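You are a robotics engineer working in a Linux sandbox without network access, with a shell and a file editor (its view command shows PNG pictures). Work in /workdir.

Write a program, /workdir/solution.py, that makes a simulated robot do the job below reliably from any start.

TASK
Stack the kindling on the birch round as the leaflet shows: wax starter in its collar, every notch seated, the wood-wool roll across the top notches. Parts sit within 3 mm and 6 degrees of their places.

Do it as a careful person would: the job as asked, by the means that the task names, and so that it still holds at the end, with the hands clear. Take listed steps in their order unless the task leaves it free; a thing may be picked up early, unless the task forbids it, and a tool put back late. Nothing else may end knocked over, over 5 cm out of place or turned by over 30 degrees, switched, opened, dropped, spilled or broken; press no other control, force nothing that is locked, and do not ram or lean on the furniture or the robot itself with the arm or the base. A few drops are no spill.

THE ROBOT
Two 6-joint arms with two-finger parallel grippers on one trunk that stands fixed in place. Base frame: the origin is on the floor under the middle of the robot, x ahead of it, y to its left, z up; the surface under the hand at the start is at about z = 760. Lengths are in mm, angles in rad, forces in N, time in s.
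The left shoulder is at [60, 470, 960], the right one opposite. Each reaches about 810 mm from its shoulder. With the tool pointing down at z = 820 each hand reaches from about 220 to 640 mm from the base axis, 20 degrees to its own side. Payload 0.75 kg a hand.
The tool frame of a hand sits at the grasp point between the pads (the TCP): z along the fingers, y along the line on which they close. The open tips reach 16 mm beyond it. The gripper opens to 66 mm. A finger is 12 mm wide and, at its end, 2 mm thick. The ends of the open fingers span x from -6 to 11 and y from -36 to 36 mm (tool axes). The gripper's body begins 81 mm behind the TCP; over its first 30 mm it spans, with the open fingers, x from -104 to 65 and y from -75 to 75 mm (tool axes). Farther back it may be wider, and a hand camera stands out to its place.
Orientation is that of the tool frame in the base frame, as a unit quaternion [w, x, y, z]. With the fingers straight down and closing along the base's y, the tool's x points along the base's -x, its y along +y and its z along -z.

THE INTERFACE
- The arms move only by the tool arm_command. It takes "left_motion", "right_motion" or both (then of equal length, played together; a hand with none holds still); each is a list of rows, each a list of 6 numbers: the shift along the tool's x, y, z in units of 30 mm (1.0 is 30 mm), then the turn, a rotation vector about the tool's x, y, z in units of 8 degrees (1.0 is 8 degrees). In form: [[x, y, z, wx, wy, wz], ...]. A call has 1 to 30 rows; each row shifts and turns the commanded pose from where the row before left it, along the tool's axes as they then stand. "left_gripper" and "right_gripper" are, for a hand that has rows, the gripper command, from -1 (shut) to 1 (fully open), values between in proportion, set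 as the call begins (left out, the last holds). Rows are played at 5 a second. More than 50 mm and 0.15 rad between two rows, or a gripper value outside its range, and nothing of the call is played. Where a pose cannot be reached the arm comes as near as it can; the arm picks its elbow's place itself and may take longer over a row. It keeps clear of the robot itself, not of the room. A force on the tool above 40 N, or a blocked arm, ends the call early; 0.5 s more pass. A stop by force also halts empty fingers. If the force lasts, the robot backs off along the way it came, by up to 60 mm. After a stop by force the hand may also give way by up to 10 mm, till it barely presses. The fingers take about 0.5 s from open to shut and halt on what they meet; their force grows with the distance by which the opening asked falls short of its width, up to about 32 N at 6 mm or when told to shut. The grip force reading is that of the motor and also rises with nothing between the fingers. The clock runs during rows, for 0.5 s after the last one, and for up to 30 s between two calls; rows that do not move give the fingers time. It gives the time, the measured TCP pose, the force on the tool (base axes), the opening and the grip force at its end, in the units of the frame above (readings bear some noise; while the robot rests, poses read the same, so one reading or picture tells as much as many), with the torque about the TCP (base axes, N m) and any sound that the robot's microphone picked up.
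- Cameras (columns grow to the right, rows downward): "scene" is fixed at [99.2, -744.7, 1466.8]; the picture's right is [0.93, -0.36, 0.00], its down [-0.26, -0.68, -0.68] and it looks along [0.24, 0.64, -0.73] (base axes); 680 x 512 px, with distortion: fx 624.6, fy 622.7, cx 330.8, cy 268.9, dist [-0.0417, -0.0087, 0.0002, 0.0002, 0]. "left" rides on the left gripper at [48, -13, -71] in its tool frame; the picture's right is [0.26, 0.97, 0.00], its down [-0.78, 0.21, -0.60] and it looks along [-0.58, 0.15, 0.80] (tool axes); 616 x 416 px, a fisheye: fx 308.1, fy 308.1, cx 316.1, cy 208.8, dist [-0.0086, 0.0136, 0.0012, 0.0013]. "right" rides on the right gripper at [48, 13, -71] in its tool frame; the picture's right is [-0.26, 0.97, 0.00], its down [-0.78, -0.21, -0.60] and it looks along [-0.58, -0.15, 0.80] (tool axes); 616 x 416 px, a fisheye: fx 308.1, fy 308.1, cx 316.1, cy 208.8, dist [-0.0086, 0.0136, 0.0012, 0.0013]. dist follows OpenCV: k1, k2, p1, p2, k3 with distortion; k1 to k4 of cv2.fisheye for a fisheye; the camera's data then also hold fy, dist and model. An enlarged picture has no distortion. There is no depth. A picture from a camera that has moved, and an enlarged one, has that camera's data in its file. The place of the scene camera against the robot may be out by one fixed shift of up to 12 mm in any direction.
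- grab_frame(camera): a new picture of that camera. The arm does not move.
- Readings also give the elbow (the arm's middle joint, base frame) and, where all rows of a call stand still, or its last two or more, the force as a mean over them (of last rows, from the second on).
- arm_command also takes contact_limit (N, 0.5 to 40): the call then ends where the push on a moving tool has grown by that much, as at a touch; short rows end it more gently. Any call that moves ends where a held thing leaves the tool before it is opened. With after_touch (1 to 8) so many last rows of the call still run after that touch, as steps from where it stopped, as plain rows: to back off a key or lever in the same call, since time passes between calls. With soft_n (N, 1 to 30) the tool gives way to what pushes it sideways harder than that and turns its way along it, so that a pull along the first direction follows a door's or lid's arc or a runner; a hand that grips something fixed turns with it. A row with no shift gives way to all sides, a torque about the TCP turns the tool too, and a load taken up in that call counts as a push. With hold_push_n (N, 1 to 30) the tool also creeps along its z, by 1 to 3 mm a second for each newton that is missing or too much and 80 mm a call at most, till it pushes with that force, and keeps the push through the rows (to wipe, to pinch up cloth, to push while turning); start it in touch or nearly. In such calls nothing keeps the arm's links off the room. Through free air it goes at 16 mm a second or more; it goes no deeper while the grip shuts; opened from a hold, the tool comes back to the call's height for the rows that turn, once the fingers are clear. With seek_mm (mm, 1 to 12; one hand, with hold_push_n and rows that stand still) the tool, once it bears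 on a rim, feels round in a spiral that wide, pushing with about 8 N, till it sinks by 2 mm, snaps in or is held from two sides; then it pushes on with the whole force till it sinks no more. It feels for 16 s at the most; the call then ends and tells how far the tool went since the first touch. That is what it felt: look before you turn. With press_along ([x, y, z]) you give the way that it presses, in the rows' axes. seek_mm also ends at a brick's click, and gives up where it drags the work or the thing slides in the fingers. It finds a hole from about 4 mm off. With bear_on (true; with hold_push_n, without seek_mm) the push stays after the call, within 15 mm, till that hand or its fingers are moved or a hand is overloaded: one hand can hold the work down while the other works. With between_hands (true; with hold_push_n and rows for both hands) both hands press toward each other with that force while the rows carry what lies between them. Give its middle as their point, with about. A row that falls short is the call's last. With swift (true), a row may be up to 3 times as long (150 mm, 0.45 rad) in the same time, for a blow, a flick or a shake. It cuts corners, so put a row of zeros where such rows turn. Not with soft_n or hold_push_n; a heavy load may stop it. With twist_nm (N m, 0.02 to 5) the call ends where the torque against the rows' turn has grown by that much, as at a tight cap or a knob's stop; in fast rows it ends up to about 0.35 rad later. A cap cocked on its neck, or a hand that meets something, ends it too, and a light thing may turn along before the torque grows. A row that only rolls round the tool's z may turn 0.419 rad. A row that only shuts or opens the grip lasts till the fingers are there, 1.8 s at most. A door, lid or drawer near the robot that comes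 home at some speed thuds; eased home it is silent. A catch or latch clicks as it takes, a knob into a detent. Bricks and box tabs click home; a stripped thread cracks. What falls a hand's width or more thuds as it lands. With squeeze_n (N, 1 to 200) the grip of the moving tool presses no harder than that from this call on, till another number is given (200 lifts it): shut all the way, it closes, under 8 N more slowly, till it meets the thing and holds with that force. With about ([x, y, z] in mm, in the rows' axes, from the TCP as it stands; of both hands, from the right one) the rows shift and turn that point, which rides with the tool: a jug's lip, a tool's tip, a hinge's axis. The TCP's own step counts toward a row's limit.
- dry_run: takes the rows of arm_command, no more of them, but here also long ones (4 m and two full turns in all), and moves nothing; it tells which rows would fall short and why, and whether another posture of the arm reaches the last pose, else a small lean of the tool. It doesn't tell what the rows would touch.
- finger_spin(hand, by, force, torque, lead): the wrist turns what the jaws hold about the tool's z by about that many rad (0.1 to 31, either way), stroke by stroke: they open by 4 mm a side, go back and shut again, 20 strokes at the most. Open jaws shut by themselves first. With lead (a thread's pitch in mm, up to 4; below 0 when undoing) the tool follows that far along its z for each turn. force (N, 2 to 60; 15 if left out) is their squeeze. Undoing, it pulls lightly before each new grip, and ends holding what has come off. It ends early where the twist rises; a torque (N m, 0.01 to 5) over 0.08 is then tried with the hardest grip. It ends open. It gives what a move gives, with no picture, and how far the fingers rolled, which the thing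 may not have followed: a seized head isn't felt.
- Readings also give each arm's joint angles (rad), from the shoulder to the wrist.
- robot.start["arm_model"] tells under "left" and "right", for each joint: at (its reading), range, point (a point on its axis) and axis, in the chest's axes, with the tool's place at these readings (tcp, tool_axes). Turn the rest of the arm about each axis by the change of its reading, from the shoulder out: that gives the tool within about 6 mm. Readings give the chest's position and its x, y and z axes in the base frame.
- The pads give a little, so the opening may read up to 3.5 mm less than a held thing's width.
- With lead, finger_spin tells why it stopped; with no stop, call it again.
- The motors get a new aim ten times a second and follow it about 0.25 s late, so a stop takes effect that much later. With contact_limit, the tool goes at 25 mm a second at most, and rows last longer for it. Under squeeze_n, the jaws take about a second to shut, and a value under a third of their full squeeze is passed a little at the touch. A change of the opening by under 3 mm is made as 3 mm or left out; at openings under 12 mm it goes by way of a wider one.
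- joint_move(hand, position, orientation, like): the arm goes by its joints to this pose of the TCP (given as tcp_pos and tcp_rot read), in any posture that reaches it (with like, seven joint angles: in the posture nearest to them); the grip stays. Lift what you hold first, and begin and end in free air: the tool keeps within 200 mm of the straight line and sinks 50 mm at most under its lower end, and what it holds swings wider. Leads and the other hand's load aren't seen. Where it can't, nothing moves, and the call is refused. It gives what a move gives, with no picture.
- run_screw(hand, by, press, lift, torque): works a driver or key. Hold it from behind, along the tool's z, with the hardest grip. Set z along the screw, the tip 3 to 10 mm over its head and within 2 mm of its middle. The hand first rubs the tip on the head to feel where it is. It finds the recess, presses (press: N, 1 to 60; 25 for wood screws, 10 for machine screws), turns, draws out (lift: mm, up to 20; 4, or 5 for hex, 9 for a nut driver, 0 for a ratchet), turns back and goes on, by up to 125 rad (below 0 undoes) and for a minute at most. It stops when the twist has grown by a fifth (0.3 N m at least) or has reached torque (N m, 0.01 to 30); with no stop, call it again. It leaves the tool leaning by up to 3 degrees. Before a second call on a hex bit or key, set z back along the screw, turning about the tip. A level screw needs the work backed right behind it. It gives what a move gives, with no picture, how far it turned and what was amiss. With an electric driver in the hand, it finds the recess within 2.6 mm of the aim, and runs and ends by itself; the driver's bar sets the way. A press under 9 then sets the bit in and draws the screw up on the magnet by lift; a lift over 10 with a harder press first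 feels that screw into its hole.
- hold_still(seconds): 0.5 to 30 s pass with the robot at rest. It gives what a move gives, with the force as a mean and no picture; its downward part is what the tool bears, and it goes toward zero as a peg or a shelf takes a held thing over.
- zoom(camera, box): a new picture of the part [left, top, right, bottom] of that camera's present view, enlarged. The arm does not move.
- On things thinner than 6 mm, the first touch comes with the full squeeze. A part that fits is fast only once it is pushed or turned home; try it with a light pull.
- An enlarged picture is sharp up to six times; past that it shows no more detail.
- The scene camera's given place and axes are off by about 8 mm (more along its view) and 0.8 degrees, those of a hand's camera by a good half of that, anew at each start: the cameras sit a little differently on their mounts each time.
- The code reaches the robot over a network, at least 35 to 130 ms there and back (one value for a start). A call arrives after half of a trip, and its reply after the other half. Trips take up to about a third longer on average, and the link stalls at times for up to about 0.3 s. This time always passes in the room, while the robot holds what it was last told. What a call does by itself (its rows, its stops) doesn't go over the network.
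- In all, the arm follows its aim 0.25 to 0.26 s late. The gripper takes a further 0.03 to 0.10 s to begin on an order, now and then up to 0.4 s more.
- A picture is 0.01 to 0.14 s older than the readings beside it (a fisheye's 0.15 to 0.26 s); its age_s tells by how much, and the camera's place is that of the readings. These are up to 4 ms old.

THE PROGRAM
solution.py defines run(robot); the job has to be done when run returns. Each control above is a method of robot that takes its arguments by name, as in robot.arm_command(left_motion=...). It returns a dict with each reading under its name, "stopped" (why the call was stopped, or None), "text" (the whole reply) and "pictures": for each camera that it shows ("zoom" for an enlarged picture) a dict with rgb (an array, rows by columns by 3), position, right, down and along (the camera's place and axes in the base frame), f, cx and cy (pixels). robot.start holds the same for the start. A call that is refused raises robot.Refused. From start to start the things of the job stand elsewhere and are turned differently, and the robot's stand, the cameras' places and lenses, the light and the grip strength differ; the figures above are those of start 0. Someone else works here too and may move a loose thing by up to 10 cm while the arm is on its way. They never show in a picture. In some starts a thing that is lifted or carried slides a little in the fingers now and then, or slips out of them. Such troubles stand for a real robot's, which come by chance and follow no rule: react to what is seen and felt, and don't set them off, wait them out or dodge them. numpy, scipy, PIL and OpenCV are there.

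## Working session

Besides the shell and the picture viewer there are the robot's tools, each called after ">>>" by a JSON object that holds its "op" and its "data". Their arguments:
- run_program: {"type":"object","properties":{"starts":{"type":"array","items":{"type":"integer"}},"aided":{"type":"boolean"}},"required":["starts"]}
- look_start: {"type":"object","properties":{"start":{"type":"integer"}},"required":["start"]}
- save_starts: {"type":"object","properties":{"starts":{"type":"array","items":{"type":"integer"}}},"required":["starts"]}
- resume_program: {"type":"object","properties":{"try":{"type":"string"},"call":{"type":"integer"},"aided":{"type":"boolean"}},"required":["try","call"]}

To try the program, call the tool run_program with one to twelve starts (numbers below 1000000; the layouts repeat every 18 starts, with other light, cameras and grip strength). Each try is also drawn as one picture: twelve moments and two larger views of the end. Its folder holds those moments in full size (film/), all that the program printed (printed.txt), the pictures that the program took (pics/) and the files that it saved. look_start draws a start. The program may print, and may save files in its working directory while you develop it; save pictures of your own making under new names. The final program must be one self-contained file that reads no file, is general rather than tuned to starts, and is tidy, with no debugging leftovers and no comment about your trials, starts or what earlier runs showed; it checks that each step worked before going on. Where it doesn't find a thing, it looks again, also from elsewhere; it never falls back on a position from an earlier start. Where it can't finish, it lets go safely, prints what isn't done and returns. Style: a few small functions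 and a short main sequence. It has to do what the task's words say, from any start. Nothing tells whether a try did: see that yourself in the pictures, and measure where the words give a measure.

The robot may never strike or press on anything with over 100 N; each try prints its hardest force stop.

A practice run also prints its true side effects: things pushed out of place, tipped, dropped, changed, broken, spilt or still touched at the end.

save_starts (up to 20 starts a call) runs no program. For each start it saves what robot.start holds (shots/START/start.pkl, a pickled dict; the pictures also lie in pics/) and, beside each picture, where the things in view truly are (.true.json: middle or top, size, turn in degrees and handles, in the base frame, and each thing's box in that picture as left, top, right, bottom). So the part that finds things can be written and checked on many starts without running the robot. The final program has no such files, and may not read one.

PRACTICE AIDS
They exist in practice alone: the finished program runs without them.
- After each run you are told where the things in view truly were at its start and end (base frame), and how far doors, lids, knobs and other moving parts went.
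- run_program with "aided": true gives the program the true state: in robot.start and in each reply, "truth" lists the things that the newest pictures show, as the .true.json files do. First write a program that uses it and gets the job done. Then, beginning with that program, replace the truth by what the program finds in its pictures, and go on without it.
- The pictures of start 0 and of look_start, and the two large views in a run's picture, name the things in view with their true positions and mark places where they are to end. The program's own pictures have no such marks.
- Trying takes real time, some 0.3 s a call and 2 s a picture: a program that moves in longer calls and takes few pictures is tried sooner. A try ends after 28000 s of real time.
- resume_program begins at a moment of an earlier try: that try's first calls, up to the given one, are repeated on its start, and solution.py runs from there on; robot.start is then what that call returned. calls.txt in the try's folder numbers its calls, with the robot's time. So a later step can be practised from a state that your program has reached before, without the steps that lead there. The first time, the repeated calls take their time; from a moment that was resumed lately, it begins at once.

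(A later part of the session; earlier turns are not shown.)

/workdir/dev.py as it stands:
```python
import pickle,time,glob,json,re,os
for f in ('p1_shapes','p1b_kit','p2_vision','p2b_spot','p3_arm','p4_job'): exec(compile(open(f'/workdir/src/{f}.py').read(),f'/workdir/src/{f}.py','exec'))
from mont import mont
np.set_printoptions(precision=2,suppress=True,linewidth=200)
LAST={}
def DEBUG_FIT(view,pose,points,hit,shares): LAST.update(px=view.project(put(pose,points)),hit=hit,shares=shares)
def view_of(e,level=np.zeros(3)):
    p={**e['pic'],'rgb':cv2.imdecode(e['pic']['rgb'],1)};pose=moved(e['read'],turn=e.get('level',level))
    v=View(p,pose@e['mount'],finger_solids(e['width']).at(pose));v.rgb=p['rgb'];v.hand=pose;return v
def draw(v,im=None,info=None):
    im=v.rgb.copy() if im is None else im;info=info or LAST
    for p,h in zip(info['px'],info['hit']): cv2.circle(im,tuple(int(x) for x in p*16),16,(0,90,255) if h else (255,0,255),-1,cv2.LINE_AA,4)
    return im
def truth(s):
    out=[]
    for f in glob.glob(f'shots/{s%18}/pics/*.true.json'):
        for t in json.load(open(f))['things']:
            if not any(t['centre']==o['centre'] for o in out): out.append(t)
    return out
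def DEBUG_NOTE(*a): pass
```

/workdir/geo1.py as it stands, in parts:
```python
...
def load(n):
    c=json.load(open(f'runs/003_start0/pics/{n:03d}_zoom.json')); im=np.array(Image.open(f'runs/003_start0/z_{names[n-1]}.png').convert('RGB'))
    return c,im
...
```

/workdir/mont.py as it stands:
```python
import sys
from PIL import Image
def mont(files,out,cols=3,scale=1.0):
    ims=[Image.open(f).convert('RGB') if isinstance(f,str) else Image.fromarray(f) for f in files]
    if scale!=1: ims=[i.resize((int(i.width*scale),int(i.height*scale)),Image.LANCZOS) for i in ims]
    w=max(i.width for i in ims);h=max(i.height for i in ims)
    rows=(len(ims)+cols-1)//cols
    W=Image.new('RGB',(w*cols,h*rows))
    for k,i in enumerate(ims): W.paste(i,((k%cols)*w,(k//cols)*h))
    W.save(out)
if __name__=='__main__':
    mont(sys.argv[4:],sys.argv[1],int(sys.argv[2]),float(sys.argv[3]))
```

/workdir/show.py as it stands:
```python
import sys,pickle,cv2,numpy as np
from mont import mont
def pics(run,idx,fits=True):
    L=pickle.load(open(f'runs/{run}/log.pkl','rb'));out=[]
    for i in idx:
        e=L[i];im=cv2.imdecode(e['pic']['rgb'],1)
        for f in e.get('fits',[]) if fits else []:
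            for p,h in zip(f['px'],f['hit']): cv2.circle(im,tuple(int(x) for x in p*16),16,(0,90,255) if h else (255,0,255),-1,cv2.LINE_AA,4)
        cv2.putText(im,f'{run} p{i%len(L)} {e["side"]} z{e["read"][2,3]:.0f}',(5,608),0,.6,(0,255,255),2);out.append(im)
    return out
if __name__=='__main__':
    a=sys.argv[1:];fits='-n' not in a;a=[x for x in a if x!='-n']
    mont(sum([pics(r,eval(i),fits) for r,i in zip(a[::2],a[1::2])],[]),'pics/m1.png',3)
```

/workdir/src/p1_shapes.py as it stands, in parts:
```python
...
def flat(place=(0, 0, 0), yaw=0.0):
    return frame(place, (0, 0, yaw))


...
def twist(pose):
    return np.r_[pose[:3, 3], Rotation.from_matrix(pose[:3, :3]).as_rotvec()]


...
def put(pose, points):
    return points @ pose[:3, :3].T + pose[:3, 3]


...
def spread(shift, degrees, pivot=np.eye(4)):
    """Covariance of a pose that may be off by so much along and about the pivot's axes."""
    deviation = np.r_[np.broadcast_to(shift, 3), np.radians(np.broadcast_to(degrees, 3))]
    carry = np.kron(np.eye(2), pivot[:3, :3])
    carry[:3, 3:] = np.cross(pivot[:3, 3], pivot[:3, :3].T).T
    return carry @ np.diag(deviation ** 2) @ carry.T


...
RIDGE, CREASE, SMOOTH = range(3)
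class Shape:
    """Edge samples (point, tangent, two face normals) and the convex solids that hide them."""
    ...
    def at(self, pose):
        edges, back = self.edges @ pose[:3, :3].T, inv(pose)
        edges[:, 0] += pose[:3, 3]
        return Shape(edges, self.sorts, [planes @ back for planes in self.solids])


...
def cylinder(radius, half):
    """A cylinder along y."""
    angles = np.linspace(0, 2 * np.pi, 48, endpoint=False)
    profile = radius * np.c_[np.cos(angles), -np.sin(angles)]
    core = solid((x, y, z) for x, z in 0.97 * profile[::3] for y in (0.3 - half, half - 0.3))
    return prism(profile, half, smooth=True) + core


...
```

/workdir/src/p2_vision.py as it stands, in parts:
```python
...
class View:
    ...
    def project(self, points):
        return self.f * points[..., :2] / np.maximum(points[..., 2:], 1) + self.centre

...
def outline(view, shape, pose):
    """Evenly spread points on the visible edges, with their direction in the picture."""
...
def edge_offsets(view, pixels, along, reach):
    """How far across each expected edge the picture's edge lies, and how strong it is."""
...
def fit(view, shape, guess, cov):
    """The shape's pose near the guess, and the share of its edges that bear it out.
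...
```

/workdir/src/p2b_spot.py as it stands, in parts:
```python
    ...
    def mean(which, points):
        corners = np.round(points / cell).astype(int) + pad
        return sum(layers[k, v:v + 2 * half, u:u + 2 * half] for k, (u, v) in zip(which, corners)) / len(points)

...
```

View /workdir/runs/011_start1/film.png

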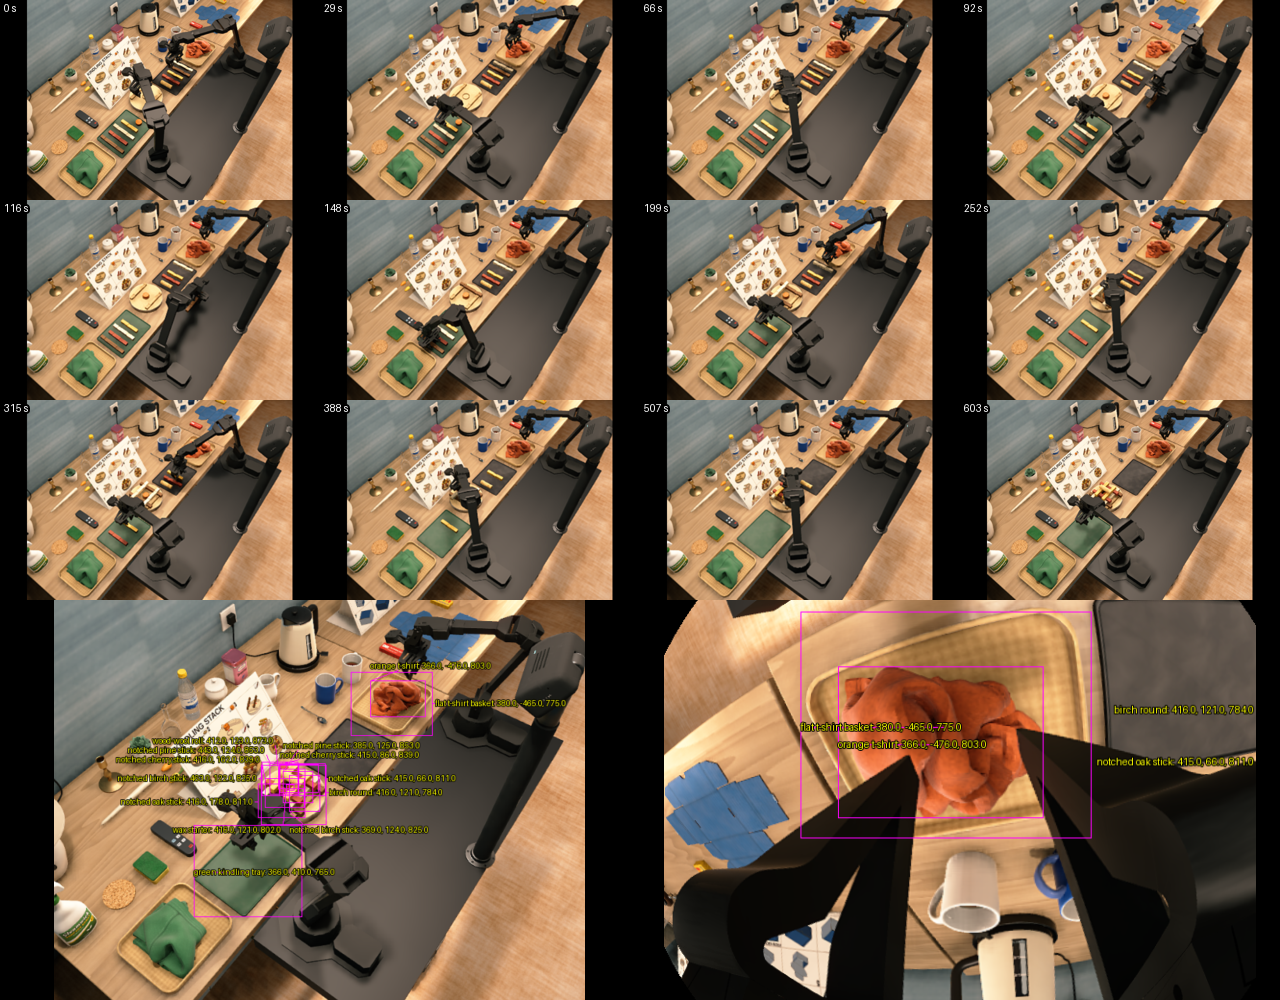

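```bash
cd /workdir && python - <<'EOF'
import pickle
L=pickle.load(open('runs/011_start1/log.pkl','rb'))
print(L[27]['truth'] if len(str(L[27]['truth']))<1500 else str(L[27]['truth'])[:1500])
EOF
grep -E "misfit|check|STEP|MISHAP" runs/011_start1/notes.txt | uniq | cut -c1-110 | awk 'NR>5' | head -90
```

```text
[{'name': 'birch round', 'centre': [416.0, 121.0, 784.0], 'size': [228.0, 228.0, 48.0], 'yaw': -91.0, 'tilt': 0, 'foot_top_z': [760.0, 808.0]}, {'name': 'notched oak stick', 'centre': [416.0, 178.0, 811.0], 'size': [182.0, 20.0, 22.0], 'yaw': 179.0, 'tilt': 0, 'foot_top_z': [800.0, 822.0]}, {'name': 'notched oak stick', 'centre': [415.0, 66.0, 811.0], 'size': [182.0, 20.0, 22.0], 'yaw': -1.0, 'tilt': 0, 'foot_top_z': [800.0, 822.0]}, {'name': 'notched birch stick', 'centre': [370.0, -268.0, 776.0], 'size': [164.0, 20.0, 22.0], 'yaw': 180.0, 'tilt': 0, 'foot_top_z': [765.0, 787.0]}, {'name': 'notched birch stick', 'centre': [366.0, 412.0, 776.0], 'size': [164.0, 20.0, 22.0], 'yaw': 179.0, 'tilt': 0, 'foot_top_z': [765.0, 787.0]}, {'name': 'notched cherry stick', 'centre': [367.0, 465.0, 776.0], 'size': [146.0, 20.0, 22.0], 'yaw': 179.0, 'tilt': 0, 'foot_top_z': [765.0, 787.0]}, {'name': 'notched cherry stick', 'centre': [370.0, -109.0, 776.0], 'size': [146.0, 20.0, 22.0], 'yaw': 180.0, 'tilt': 0, 'foot_top_z': [765.0, 787.0]}, {'name': 'notched pine stick', 'centre': [370.0, -162.0, 776.0], 'size': [128.0, 20.0, 22.0], 'yaw': 180.0, 'tilt': 0, 'foot_top_z': [765.0, 787.0]}, {'name': 'notched pine stick', 'centre': [364.0, 359.0, 776.0], 'size': [128.0, 20.0, 22.0], 'yaw': 179.0, 'tilt': 0, 'foot_top_z': [765.0, 787.0]}, {'name': 'wax starter', 'centre': [416.0, 121.0, 802.0], 'size': [40.0, 40.0, 24.0], 'yaw': 74.0, 'tilt': 0, 'foot_top_z': [790.0, 814.0]}, {'name':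 'wood-wool
t70 c38 p12 check wax starter 0.96 [-0.1 0.0 -0.2 0.0 0.3 0.1]
t70 c38 p12 STEP oak stick
t125 c69 p19 misfit [-2.0 -1.0 9.0 -2.0 -0.8 10.2]
t127 c70 p19 misfit [0.8 -1.0 11.6 0.8 -1.0 11.6]
t129 c71 p19 misfit [-0.1 0.9 11.0 -0.1 0.9 11.0]
t130 c73 p20 misfit [0.1 0.7 0.3 0.1 0.5 0.5]
t133 c76 p21 check oak stick 0.96 [0.3 0.7 0.3 -0.5 0.2 -0.0]
t133 c76 p21 STEP oak stick
t156 c90 p25 misfit [-0.4 0.8 8.2 -0.4 2.3 9.3]
t159 c91 p25 misfit [-0.8 0.4 11.0 -0.8 0.6 10.9]
t160 c93 p26 misfit [-0.8 0.3 -0.1 -0.8 -0.7 0.6]
t163 c96 p27 check oak stick 0.94 [0.0 0.1 0.6 0.4 0.4 -0.1]
t163 c96 p27 STEP birch stick
t185 c110 p31 misfit [-0.9 -3.6 7.7 -0.9 -2.4 7.8]
t188 c111 p31 misfit [-0.2 0.7 11.9 -0.2 0.3 11.6]
t189 c113 p32 misfit [-0.2 0.7 -0.0 -0.2 0.3 0.0]
t192 c116 p33 check birch stick 0.95 [-0.2 0.6 -0.1 0.0 0.1 -0.1]
t192 c116 p33 STEP birch stick
t246 c148 p40 misfit [0.8 -1.6 10.7 0.8 -0.6 11.3]
t249 c149 p40 misfit [0.4 0.5 10.3 0.4 0.3 10.5]
t250 c151 p41 misfit [-0.4 0.5 0.1 -0.4 0.6 0.2]
t253 c154 p42 check birch stick 0.91 [-0.3 0.6 -0.0 -0.3 0.1 0.1]
t253 c154 p42 STEP cherry stick
t273 c165 p44 MISHAP the cherry stick is not in the fingers
t288 c175 p46 MISHAP the cherry stick is not in the fingers
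t307 c186 p48 MISHAP the right arm stopped: stopped in row 8 (right hand): the held thing left the tool; the c
t362 c219 p56 misfit [-0.6 -1.3 10.2 -0.6 -0.4 9.6]
t365 c220 p56 misfit [0.7 -0.6 12.0 0.7 -0.7 12.0]
t366 c222 p57 misfit [1.1 0.1 -0.2 1.1 -0.1 -0.3]
t369 c225 p58 check cherry stick 0.97 [1.2 0.0 0.0 0.1 0.1 -0.1]
t369 c225 p58 STEP cherry stick
t391 c239 p62 misfit [-1.8 -0.3 9.5 -1.8 0.2 9.3]
t393 c240 p62 misfit [0.2 0.9 10.1 0.2 1.2 10.5]
t395 c241 p62 misfit [-1.0 -1.5 10.2 -1.0 -1.2 10.6]
t397 c242 p62 misfit [0.9 1.0 11.0 0.9 0.8 11.0]
t399 c243 p62 misfit [-1.6 0.6 10.4 -1.6 0.1 10.2]
t401 c244 p62 misfit [0.1 -0.3 12.4 0.1 -0.6 12.0]
t402 c246 p63 misfit [1.1 -0.2 -0.2 1.1 -0.2 0.6]
t405 c249 p64 check cherry stick 0.93 [1.2 -0.3 -0.0 -0.0 -0.2 0.1]
t405 c249 p64 STEP pine stick
t426 c261 p66 MISHAP the right arm stopped: stopped in row 5 (right hand): the held thing left the tool; the c
t477 c292 p73 misfit [1.2 0.9 11.1 1.2 0.6 10.6]
t480 c293 p73 misfit [0.9 -0.9 10.1 0.9 -0.5 10.2]
t481 c295 p74 misfit [0.7 -0.3 -0.0 0.7 0.1 0.2]
t484 c298 p75 check pine stick 0.96 [0.7 -0.1 0.2 0.5 -0.1 0.4]
t484 c298 p75 STEP pine stick
t507 c312 p79 misfit [-0.6 -2.5 10.6 -0.6 -1.8 10.2]
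t510 c313 p79 misfit [-0.4 1.0 8.4 -0.4 0.9 8.4]
t512 c314 p79 misfit [0.4 -0.6 10.3 0.4 -0.5 10.5]
t513 c316 p80 misfit [-0.1 -0.1 -0.4 -0.1 0.2 -0.4]
t516 c319 p81 check pine stick 0.98 [-0.1 0.0 -0.4 0.3 0.1 0.1]
t516 c319 p81 STEP wood-wool roll
t539 c333 p85 misfit [-3.7 0.7 11.5 -3.7 1.4 13.2]
t541 c334 p85 misfit [0.8 -0.8 10.7 0.8 -0.7 10.6]
t542 c336 p86 misfit [3.5 -0.9 3.3 3.5 -1.7 3.6]
t546 c339 p87 misfit [-1.2 -1.0 12.1 -1.3 -0.4 10.5]
t548 c340 p87 misfit [0.2 0.9 10.6 0.2 0.7 10.5]
t550 c342 p88 misfit [1.0 0.6 3.9 1.0 0.5 2.0]
t553 c345 p89 misfit [1.1 -2.3 10.4 1.1 -1.5 11.0]
t556 c346 p89 misfit [0.5 0.0 11.5 0.5 -0.0 11.4]
t557 c348 p90 misfit [2.3 -0.1 3.8 2.2 -0.8 2.4]
t560 c351 p91 misfit [1.3 -1.7 8.3 1.3 -1.2 5.9]
t563 c352 p91 misfit [0.2 -0.1 10.2 0.2 0.0 10.1]
t564 c354 p92 misfit [4.6 0.5 3.8 4.5 0.9 0.9]
t568 c357 p93 misfit [-3.4 1.0 10.9 -3.4 0.6 12.4]
t570 c358 p93 misfit [0.1 -0.7 11.8 0.1 -0.6 11.8]
t572 c360 p94 misfit [5.6 -0.8 0.6 5.5 -1.4 2.8]
t573 c361 p94 MISHAP the wood-wool roll does not go into its seat
t577 c365 p96 misfit [-0.4 -1.7 16.1 -0.6 -0.6 12.0]
t580 c366 p96 misfit [-0.2 0.4 11.1 -0.2 0.2 11.0]
t581 c368 p97 misfit [3.3 2.2 -1.7 3.2 1.6 -1.0]
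t584 c371 p98 misfit [1.1 -1.7 9.9 1.1 -2.3 9.3]
t587 c372 p98 misfit [0.1 0.0 9.8 0.1 -0.0 9.8]
t588 c374 p99 misfit [-0.2 2.0 -2.0 -0.2 2.8 -2.0]
t592 c377 p100 misfit [-1.6 2.2 12.6 -1.6 0.8 13.1]
t594 c378 p100 misfit [0.1 0.0 11.3 0.1 -0.2 11.1]
t595 c380 p101 misfit [0.2 1.3 -2.4 0.2 1.2 -2.6]
t598 c383 p102 check wood-wool roll 0.67 [-1.1 -0.0 -0.8 0.1 -0.8 -0.1]
```

```bash
cd /workdir && cat > hist.py <<'EOF'
import pickle,sys,numpy as np
SE={'wax':[(0,0)],'oak':[(0,56),(0,-56)],'birch':[(47,0),(-47,0)],'cherry':[(0,38),(0,-38)],'pine':[(29,0),(-29,0)],'wood-wool':[(0,0)]}
def offs(T):
    R=[t for t in T if t['name']=='birch round']
    if not R: return None
    R=R[0];a=np.radians((R['yaw']+90+90)%180-90);M=np.array([[np.cos(a),np.sin(a)],[-np.sin(a),np.cos(a)]]);out=[]
    for k,seats in SE.items():
        for s in seats:
            for t in T:
                if t is not R and k in t['name'] and 'tray' not in t['name'] and t['centre'][2]>795:
                    d=M@(np.array(t['centre'][:2])-R['centre'][:2])-s
                    if np.hypot(*d)<9: out.append(f"{k[0]}({d[0]:.0f},{d[1]:.0f},{t['centre'][2]:.0f})")
    return str(R['centre'][:2])+' '+' '.join(out)
if __name__=='__main__':
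    L=pickle.load(open(f'runs/{sys.argv[1]}/log.pkl','rb'));last=None
    for i,e in enumerate(L):
        if e['truth'] and (len(sys.argv)<3 or i>=int(sys.argv[2])):
            s=offs(e['truth'])
            if s and s!=last: print(i,s);last=s
EOF
python hist.py 011_start1 78; python show.py 011_start1 "[85,86,88,92,99,101]"
```

```text
78 [416.0, 121.0] w(0,0,802) o(-1,-0,811) o(-0,1,811) b(-0,1,825) b(-0,0,825) c(0,0,839) c(1,0,839) p(0,-0,853) p(-3,4,907)
79 [416.0, 121.0] w(0,0,802) o(-1,-0,811) o(-0,1,811) b(-0,1,825) b(-0,0,825) c(0,0,839) c(1,0,839) p(0,-0,853) p(-2,0,864)
80 [416.0, 121.0] w(0,0,802) o(-1,-0,811) o(-0,1,811) b(-0,1,825) b(-0,0,825) c(0,0,839) c(1,0,839) p(0,-0,853) p(-0,0,853)
84 [416.0, 121.0] w(0,0,802) o(-1,-0,811) o(-0,1,811) b(-0,1,825) b(-0,0,825) c(0,0,839) c(1,0,839) p(0,-0,853) p(-0,0,853) w(-0,4,914)
85 [416.0, 121.0] w(0,0,802) o(-1,-0,811) o(-0,1,811) b(-0,1,825) b(-0,0,825) c(0,0,839) c(1,0,839) p(0,-0,853) p(-0,0,853) w(-0,2,883)
86 [416.0, 121.0] w(0,0,802) o(-1,-0,811) o(-0,1,811) b(-0,1,825) b(1,0,825) c(0,0,839) c(1,0,839) p(0,-0,853) p(-0,0,853) w(6,-1,873)
87 [416.0, 121.0] w(0,0,802) o(-1,-0,811) o(-0,1,811) b(1,1,825) b(1,0,825) c(0,0,839) c(1,0,839) p(0,-0,853) p(-0,0,853) w(2,0,882)
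88 [416.0, 121.0] w(0,0,802) o(0,0,811) o(-0,1,811) b(1,-0,825) b(1,0,825) c(0,-1,839) c(2,0,839) p(0,-0,853) p(0,-1,853) w(5,1,873)
89 [416.0, 121.0] w(0,0,802) o(0,0,811) o(-0,1,811) b(-0,1,825) b(-0,0,825) c(-1,1,839) c(-0,1,839) p(-1,2,853) p(-1,2,853) w(4,1,881)
90 [416.0, 121.0] w(0,0,802) o(0,0,811) o(-0,1,811) b(-0,1,825) b(-0,0,825) c(-1,1,839) c(-0,1,839) p(-1,2,853) p(-1,1,853) w(5,2,873)
91 [416.0, 121.0] w(0,0,802) o(0,1,811) o(-0,1,811) b(-0,2,825) b(-0,1,825) c(-1,2,839) c(-1,2,839) p(-2,3,853) p(-2,3,853) w(4,2,878)
92 [416.0, 121.0] w(0,0,802) o(0,1,811) o(-0,1,811) b(-0,2,825) b(-0,1,825) c(-1,2,839) c(-0,2,839) p(-1,2,853) p(-1,3,853) w(5,4,873)
93 [416.0, 121.0] w(0,0,802) o(-1,1,811) o(-0,1,811) b(-0,2,825) b(-0,2,825) c(-1,3,839) c(-1,3,839) p(-2,3,853) p(-2,3,853) w(-1,5,881)
94 [416.0, 121.0] w(0,0,802) o(-1,1,811) o(-0,1,811) b(-0,2,825) b(-0,1,825) c(-1,2,839) c(-0,2,839) p(-1,3,853) p(-1,3,853) w(4,2,873)
95 [416.0, 121.0] w(0,0,802) o(-1,1,811) o(-0,1,811) b(-0,2,825) b(-0,2,825) c(-1,3,839) c(-0,3,839) p(-1,3,853) p(-2,3,853) w(-3,6,908)
96 [416.0, 121.0] w(0,0,802) o(-1,1,811) o(-0,1,811) b(-0,2,825) b(-0,2,825) c(-1,3,839) c(-0,3,839) p(-1,3,853) p(-2,3,853) w(-2,3,886)
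97 [416.0, 121.0] w(0,0,802) o(-1,1,811) o(-0,1,811) b(-0,2,825) b(-0,2,825) c(-1,3,839) c(-0,3,839) p(-1,3,853) p(-1,3,853) w(-0,5,873)
98 [416.0, 121.0] w(0,0,802) o(-1,1,811) o(-0,1,811) b(-0,2,825) b(-0,2,825) c(-1,3,839) c(-0,3,839) p(-2,3,853) p(-2,3,853) w(-4,2,886)
99 [416.0, 121.0] w(0,0,802) o(-1,1,811) o(-0,1,811) b(-0,2,825) b(-0,2,825) c(-1,3,839) c(-0,3,839) p(-2,3,853) p(-2,3,853) w(-5,5,874)
100 [416.0, 121.0] w(0,0,802) o(-1,1,811) o(-0,1,811) b(-0,2,825) b(-0,2,825) c(-1,3,839) c(-1,3,839) p(-2,3,853) p(-2,3,853) w(-5,3,888)
101 [416.0, 121.0] w(0,0,802) o(-1,1,811) o(-0,1,811) b(-0,2,825) b(-0,2,825) c(-1,3,839) c(-1,3,839) p(-2,3,853) p(-2,3,853) w(-4,2,873)
102 [416.0, 121.0] w(0,0,802) o(-1,1,811) o(-0,1,811) b(-0,2,825) b(-0,2,825) c(-1,3,839) c(-0,3,839) p(-2,3,853) p(-2,3,853) w(-4,2,873)
```

View /workdir/pics/m1.png

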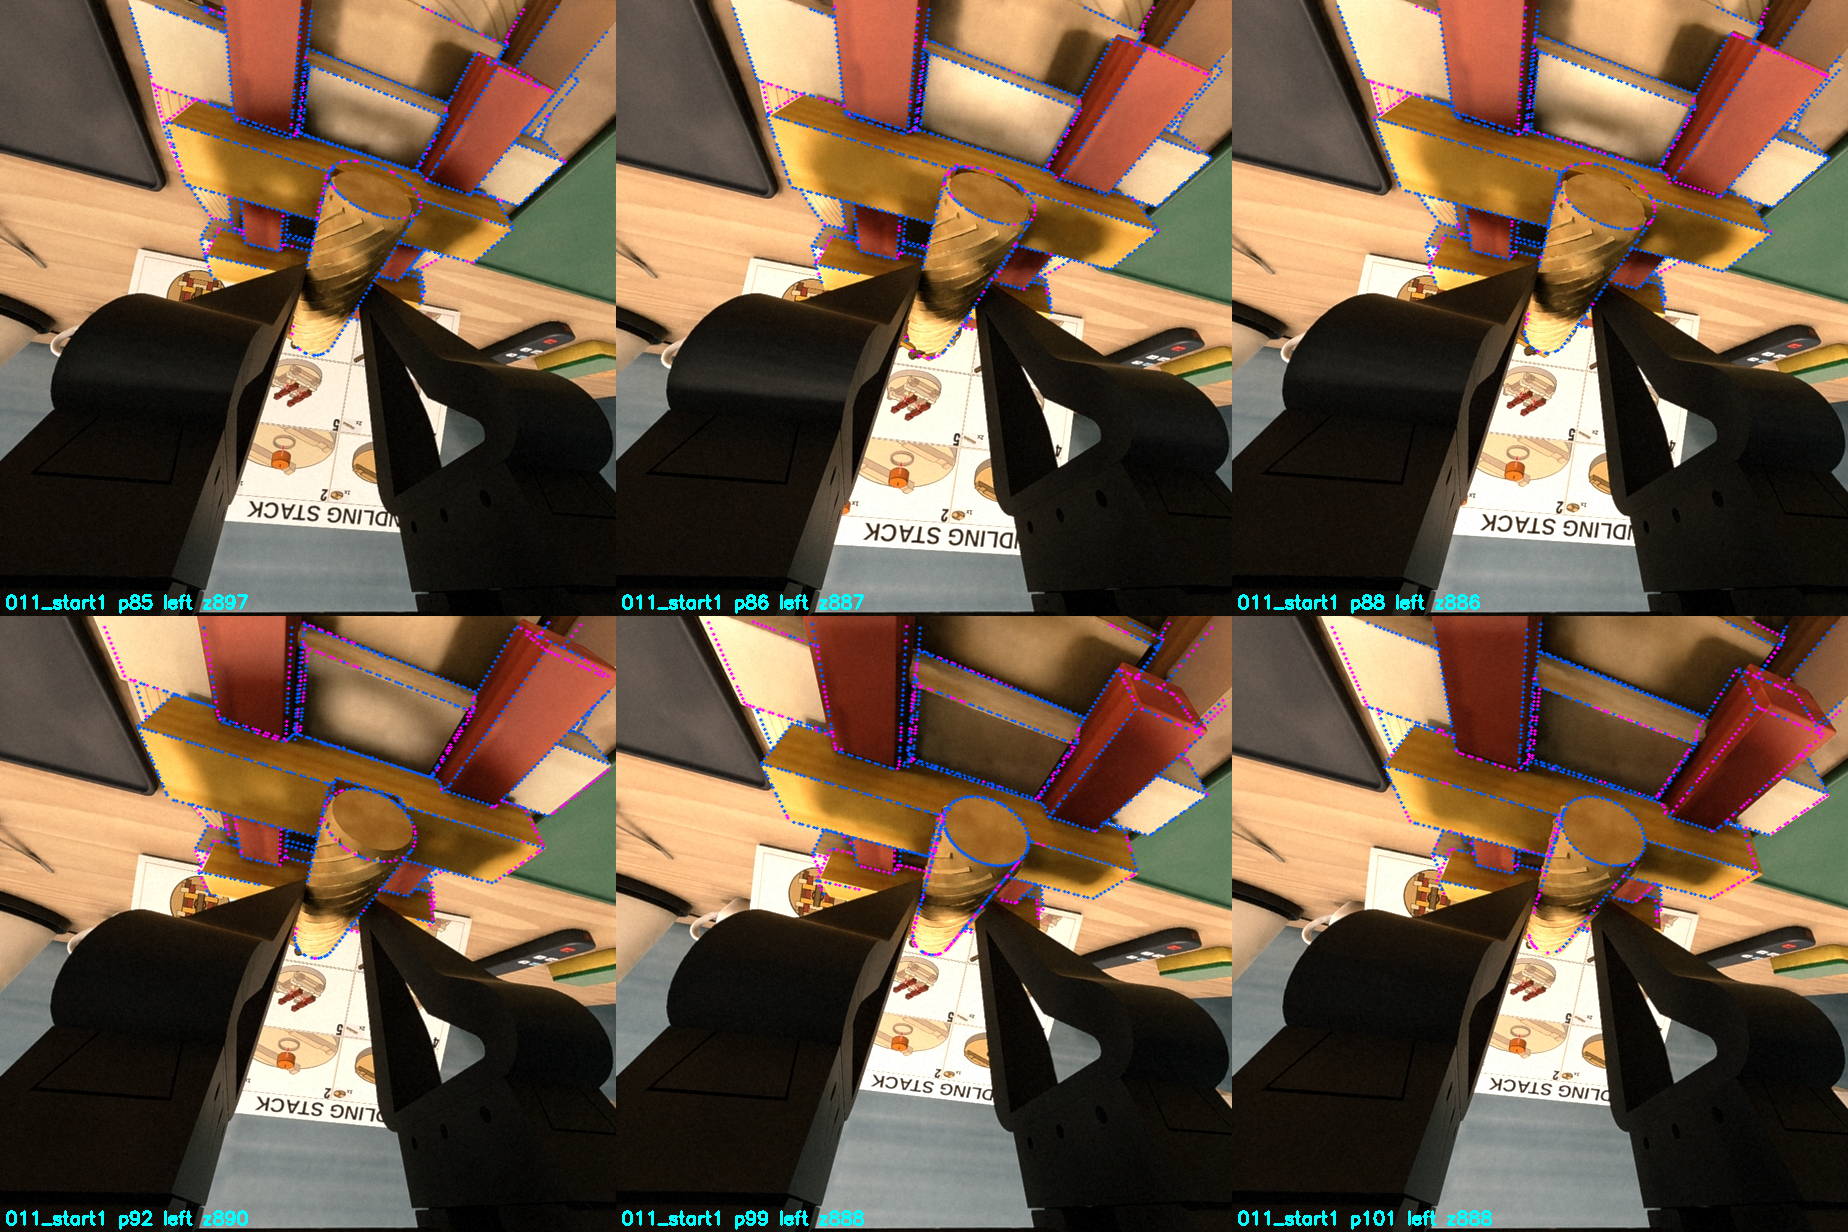

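```bash
cd /workdir && python - <<'EOF'
from dev import *
ims=[]
for run,idx,box in (('011_start1',82,None),('011_start1',83,None),('011_start1',85,(250,130)),('011_start1',102,(220,130)),('011_start13',87,(220,130)),('011_start3',108,(220,130))):
    L=pickle.load(open(f'runs/{run}/log.pkl','rb'));e=L[idx];im=cv2.imdecode(e['pic']['rgb'],1)
    c=e['fits'][-1]['px'].mean(0) if idx in(82,83,102,108) else e['fits'][0]['px'].mean(0)
    x,y=(np.clip(c-125,0,240)).astype(int);ims.append(im[y:y+250,x:x+250])
mont(ims,'pics/m1.png',3,2.2)
print([t for t in e['truth'] if 'roll' in t['name']])
EOF
```

```text
[{'name': 'wood-wool roll', 'centre': [476.0, 118.0, 873.0], 'size': [27.0, 90.0, 27.0], 'yaw': -93.0, 'tilt': 30, 'foot_top_z': [855.0, 892.0]}]
```

View /workdir/pics/m1.png

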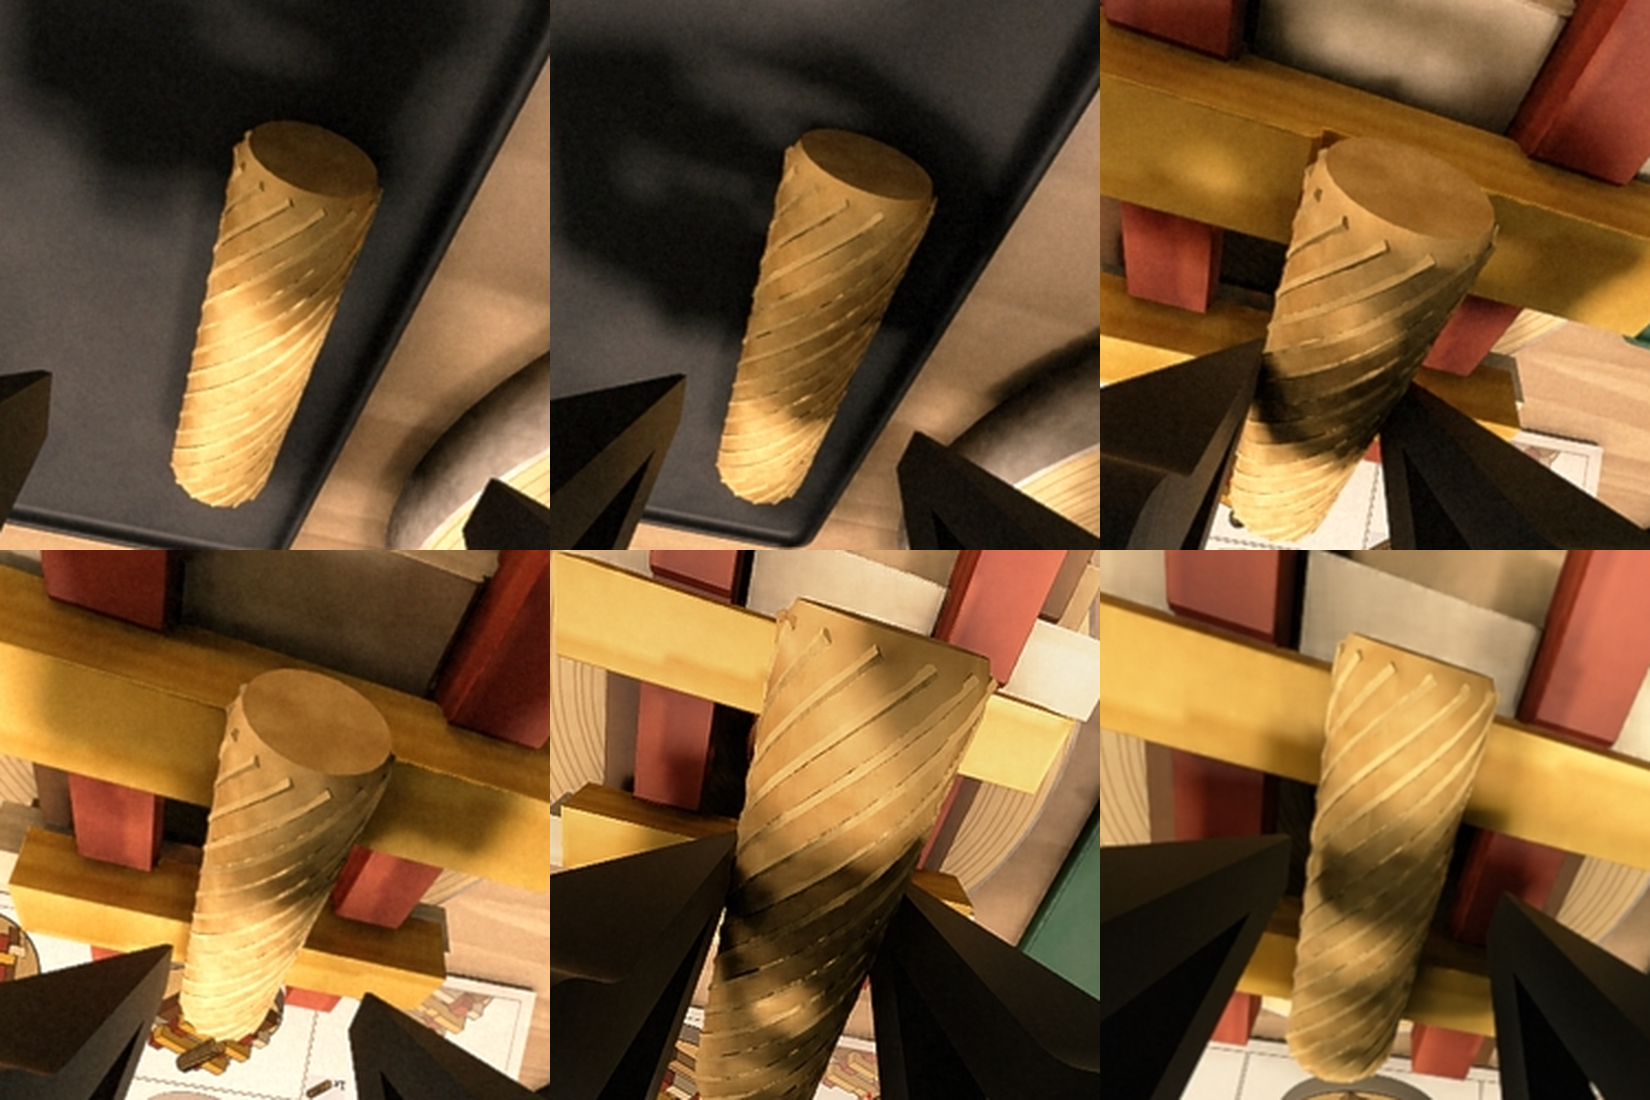

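```bash
cd /workdir && cat > t12.py <<'EOF'
from dev import *
def roll(rs,re_,h=45):
    side=cylinder(rs,h-1.5);end=cylinder(re_,h)
    s=Shape(np.r_[side.edges[side.sorts==SMOOTH],end.edges[end.sorts!=SMOOTH]],np.r_[side.sorts[side.sorts==SMOOTH],end.sorts[end.sorts!=SMOOTH]],end.solids)
    return s.at(flat(yaw=np.pi/2))
sets=[('011_start1',[82,83,85,86,102]),('011_start13',[85,86,87,88,90]),('011_start3',[98,99,101,102,108])]
V=[]
for run,idx in sets:
    L=pickle.load(open(f'runs/{run}/log.pkl','rb'))
    for i in idx:
        e=L[i];fs=[f for f in e['fits'] if len(f['px'])<200 and f['pose'][2,3]>770]
        f=min(fs,key=lambda f:np.ptp(f['px'],axis=0).prod())
        V.append((view_of(e),f['pose'],run,i))
def resid(v,shape,pose):
    T=inv(v.camera)@pose;pts,al=outline(v,shape,T);off,st=edge_offsets(v,v.project(put(T,pts)),al,1.5);return np.mean(np.minimum(abs(off),1.5))
for rs in (12.2,12.6,13.0,13.3):
    row=[]
    for re_ in (11.4,11.7,12,12.3,12.6):
        S=roll(rs,re_);r=[]
        for v,p,_,_ in V:
            q,sh=fit(v,S,p,spread((3,1.5,3),(.5,3,2)));r.append((resid(v,S,q),sh))
        row.append('%.3f/%.2f'%tuple(np.mean(r,0)))
    print(rs,row)
EOF
python t12.py
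```

```text
12.2 ['0.603/0.78', '0.580/0.79', '0.612/0.76', '0.611/0.76', '0.499/0.81']
12.6 ['0.513/0.83', '0.541/0.80', '0.547/0.80', '0.580/0.78', '0.574/0.78']
13.0 ['0.461/0.85', '0.475/0.85', '0.501/0.84', '0.527/0.82', '0.534/0.81']
13.3 ['0.411/0.91', '0.422/0.86', '0.469/0.85', '0.500/0.84', '0.489/0.83']
```

```bash
cd /workdir && sed -i 's/for rs in (12.2,12.6,13.0,13.3)/for rs in (13.0,13.3,13.6,13.9)/; s/for re_ in (11.4,11.7,12,12.3,12.6)/for re_ in (10.8,11.1,11.4,11.7,12)/' t12.py && cat >> t12.py <<'EOF'
S=roll(13.4,11.4);ims=[]
for v,p,run,i in V[:5]+V[6:7]+V[9:12]:
    q,sh=fit(v,S,p,spread((3,1.5,3),(.5,3,2)));im=draw(v);c=LAST['px'].mean(0);x,y=(np.clip(c-125,0,240)).astype(int);ims.append(im[y:y+250,x:x+250]);print(run,i,round(sh,2),twist(inv(v.hand)@q)[:3],q[:3,3])
mont(ims,'pics/m1.png',3,2)
EOF
python t12.py
```

```text
13.0 ['0.488/0.85', '0.456/0.86', '0.461/0.85', '0.475/0.85', '0.501/0.84']
13.3 ['0.410/0.91', '0.398/0.92', '0.411/0.91', '0.422/0.86', '0.469/0.85']
13.6 ['0.411/0.90', '0.373/0.91', '0.338/0.94', '0.314/0.96', '0.354/0.94']
13.9 ['0.458/0.85', '0.457/0.86', '0.401/0.91', '0.345/0.94', '0.302/0.96']
011_start1 82 0.99 [-4.6  -0.42 76.94] [369.73 -58.57 785.36]
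011_start1 83 0.95 [ 6.65 -0.97 38.34] [371.15 -57.16 783.53]
011_start1 85 0.93 [ 0.49 -0.46 10.92] [416.76 118.09 886.62]
011_start1 86 0.93 [ 0.46 -0.46 10.6 ] [422.11 115.55 876.74]
011_start1 102 0.97 [10.62 -4.7  36.53] [412.26 117.15 880.51]
011_start13 86 0.96 [-2.75 -3.02 32.61] [369.69  48.33 781.66]
011_start13 90 0.83 [-3.65 -5.51 34.76] [371.92 211.59 876.15]
011_start3 98 0.98 [-6.43 -8.43 77.93] [465.28 -48.05 781.93]
011_start3 99 0.97 [-2.38  0.05 32.4 ] [466.44 -48.51 781.38]
```

View /workdir/pics/m1.png

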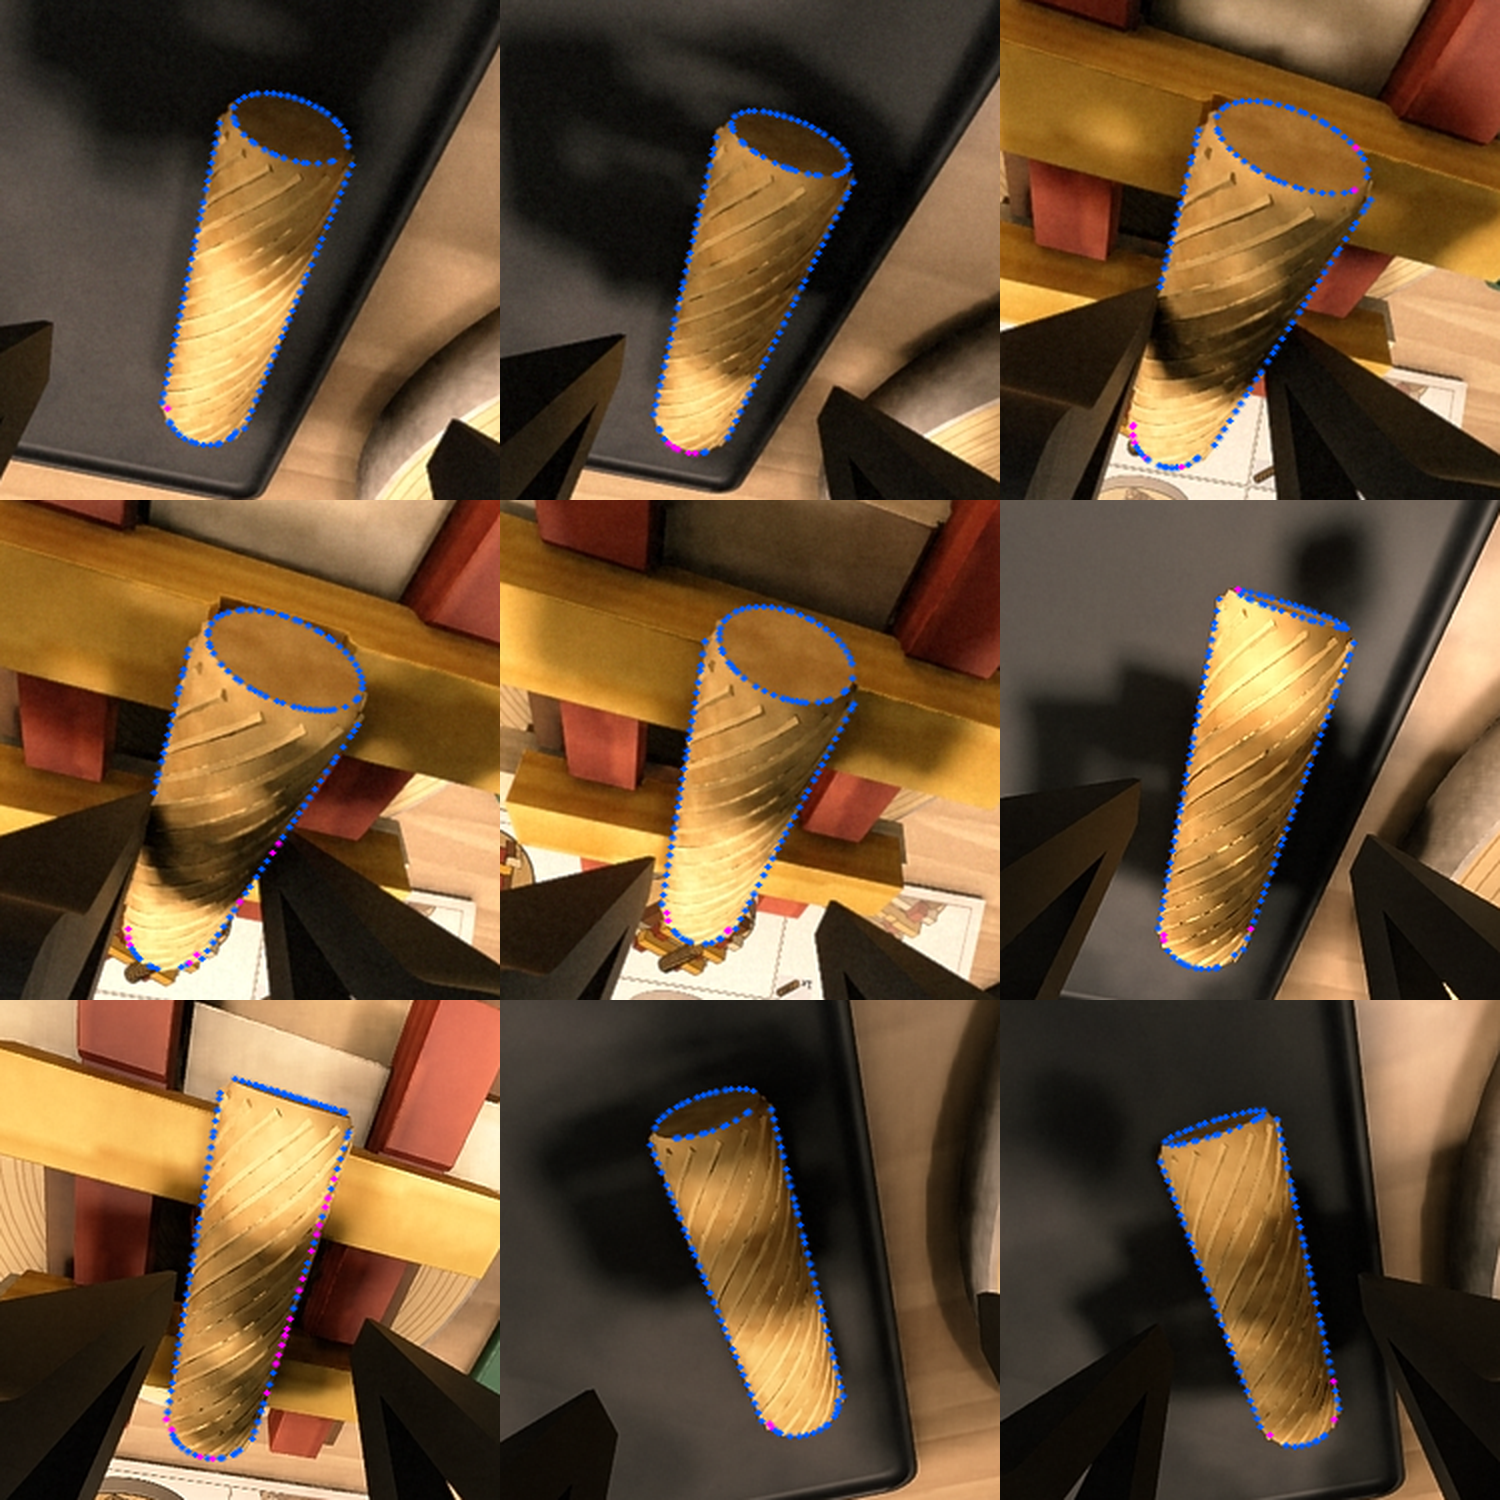

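```bash
cd /workdir && cat > t13.py <<'EOF'
from dev import *
exec(open('t12.py').read().split('sets=')[0])
def resid(v,shape,pose):
    T=inv(v.camera)@pose;pts,al=outline(v,shape,T);off,st=edge_offsets(v,v.project(put(T,pts)),al,1.5);return np.mean(np.minimum(abs(off),1.5))
V=[]
for run,idx in [('011_start1',[85,86,88]),('011_start13',[88,89,90]),('011_start3',[106,107,108])]:
    L=pickle.load(open(f'runs/{run}/log.pkl','rb'))
    for i in idx:
        e=L[i];b=max(e['fits'],key=lambda f:len(f['px']));f=min(e['fits'],key=lambda f:len(f['px']))
        V.append((view_of(e),f['pose'],b['pose'],run,i,[t['centre'] for t in e['truth'] if 'roll' in t['name'] or 'round' in t['name']]))
for v,p,b,run,i,t in V: print(run,i,np.subtract(t[1],t[0])-(0,0,6.6),end=' | ')
print()
for rs,re_,h in [(13.4,11.4,45),(13.6,11.7,45),(13.75,11.85,45),(13.9,12,45),(14.1,12.2,45),(13.9,12,46),(13.6,11.7,44)]:
    S=roll(rs,re_,h);r=[];z=[]
    for v,p,b,run,i,t in V:
        q,sh=fit(v,S,p,spread((3,1.5,3),(.5,3,2)));r.append((resid(v,S,q),sh));z.append((inv(b)@q)[[0,2],3])
    print(rs,re_,h,np.mean(r,0),' '.join('%.1f/%.1f'%tuple(x) for x in z))
EOF
python t13.py
```

```text
011_start1 85 [ 0.   2.  92.4] | 011_start1 86 [ 6.  -1.  82.4] | 011_start1 88 [ 5.   1.  82.4] | 011_start13 88 [-1.  -4.  96.4] | 011_start13 89 [ 0.  -1.  82.4] | 011_start13 90 [ 0.   0.  82.4] | 011_start3 106 [-1.  -1.  93.4] | 011_start3 107 [-1.   1.  82.4] | 011_start3 108 [-1.   1.  82.4] | 
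13.4 11.4 45 [0.44 0.91] -0.9/94.5 4.8/84.8 3.7/85.0 -0.5/98.5 0.5/83.7 0.0/82.8 -0.4/95.9 -0.9/83.8 -0.7/84.9
13.6 11.7 45 [0.39 0.93] -0.4/93.7 5.3/84.0 4.3/84.2 -0.6/97.2 0.6/83.2 0.3/83.1 -0.4/95.6 -0.9/83.3 -0.7/84.5
13.75 11.85 45 [0.37 0.93] -0.1/93.2 5.6/83.6 4.6/83.8 -0.4/97.2 0.6/82.6 0.3/82.9 -0.4/95.3 -0.8/81.4 -0.7/84.1
13.9 12 45 [0.41 0.92] 0.1/92.8 5.9/83.1 4.9/83.3 -0.6/96.6 0.6/82.2 0.3/82.2 -0.3/94.8 -0.8/83.1 -0.7/83.5
14.1 12.2 45 [0.46 0.87] 0.6/92.1 6.3/82.5 5.3/82.6 -0.5/96.1 0.6/81.5 0.3/81.6 -0.3/94.2 -0.8/82.6 -0.8/82.3
13.9 12 46 [0.39 0.92] 1.3/92.5 7.1/82.5 6.0/82.8 0.5/96.0 1.6/81.7 1.4/81.3 0.8/94.5 0.2/81.8 0.4/82.3
13.6 11.7 44 [0.42 0.91] -1.6/94.2 4.2/84.4 3.2/84.6 -1.0/97.9 -0.4/81.7 -0.7/84.6 -1.4/96.5 -1.8/84.3 -1.8/85.5
```

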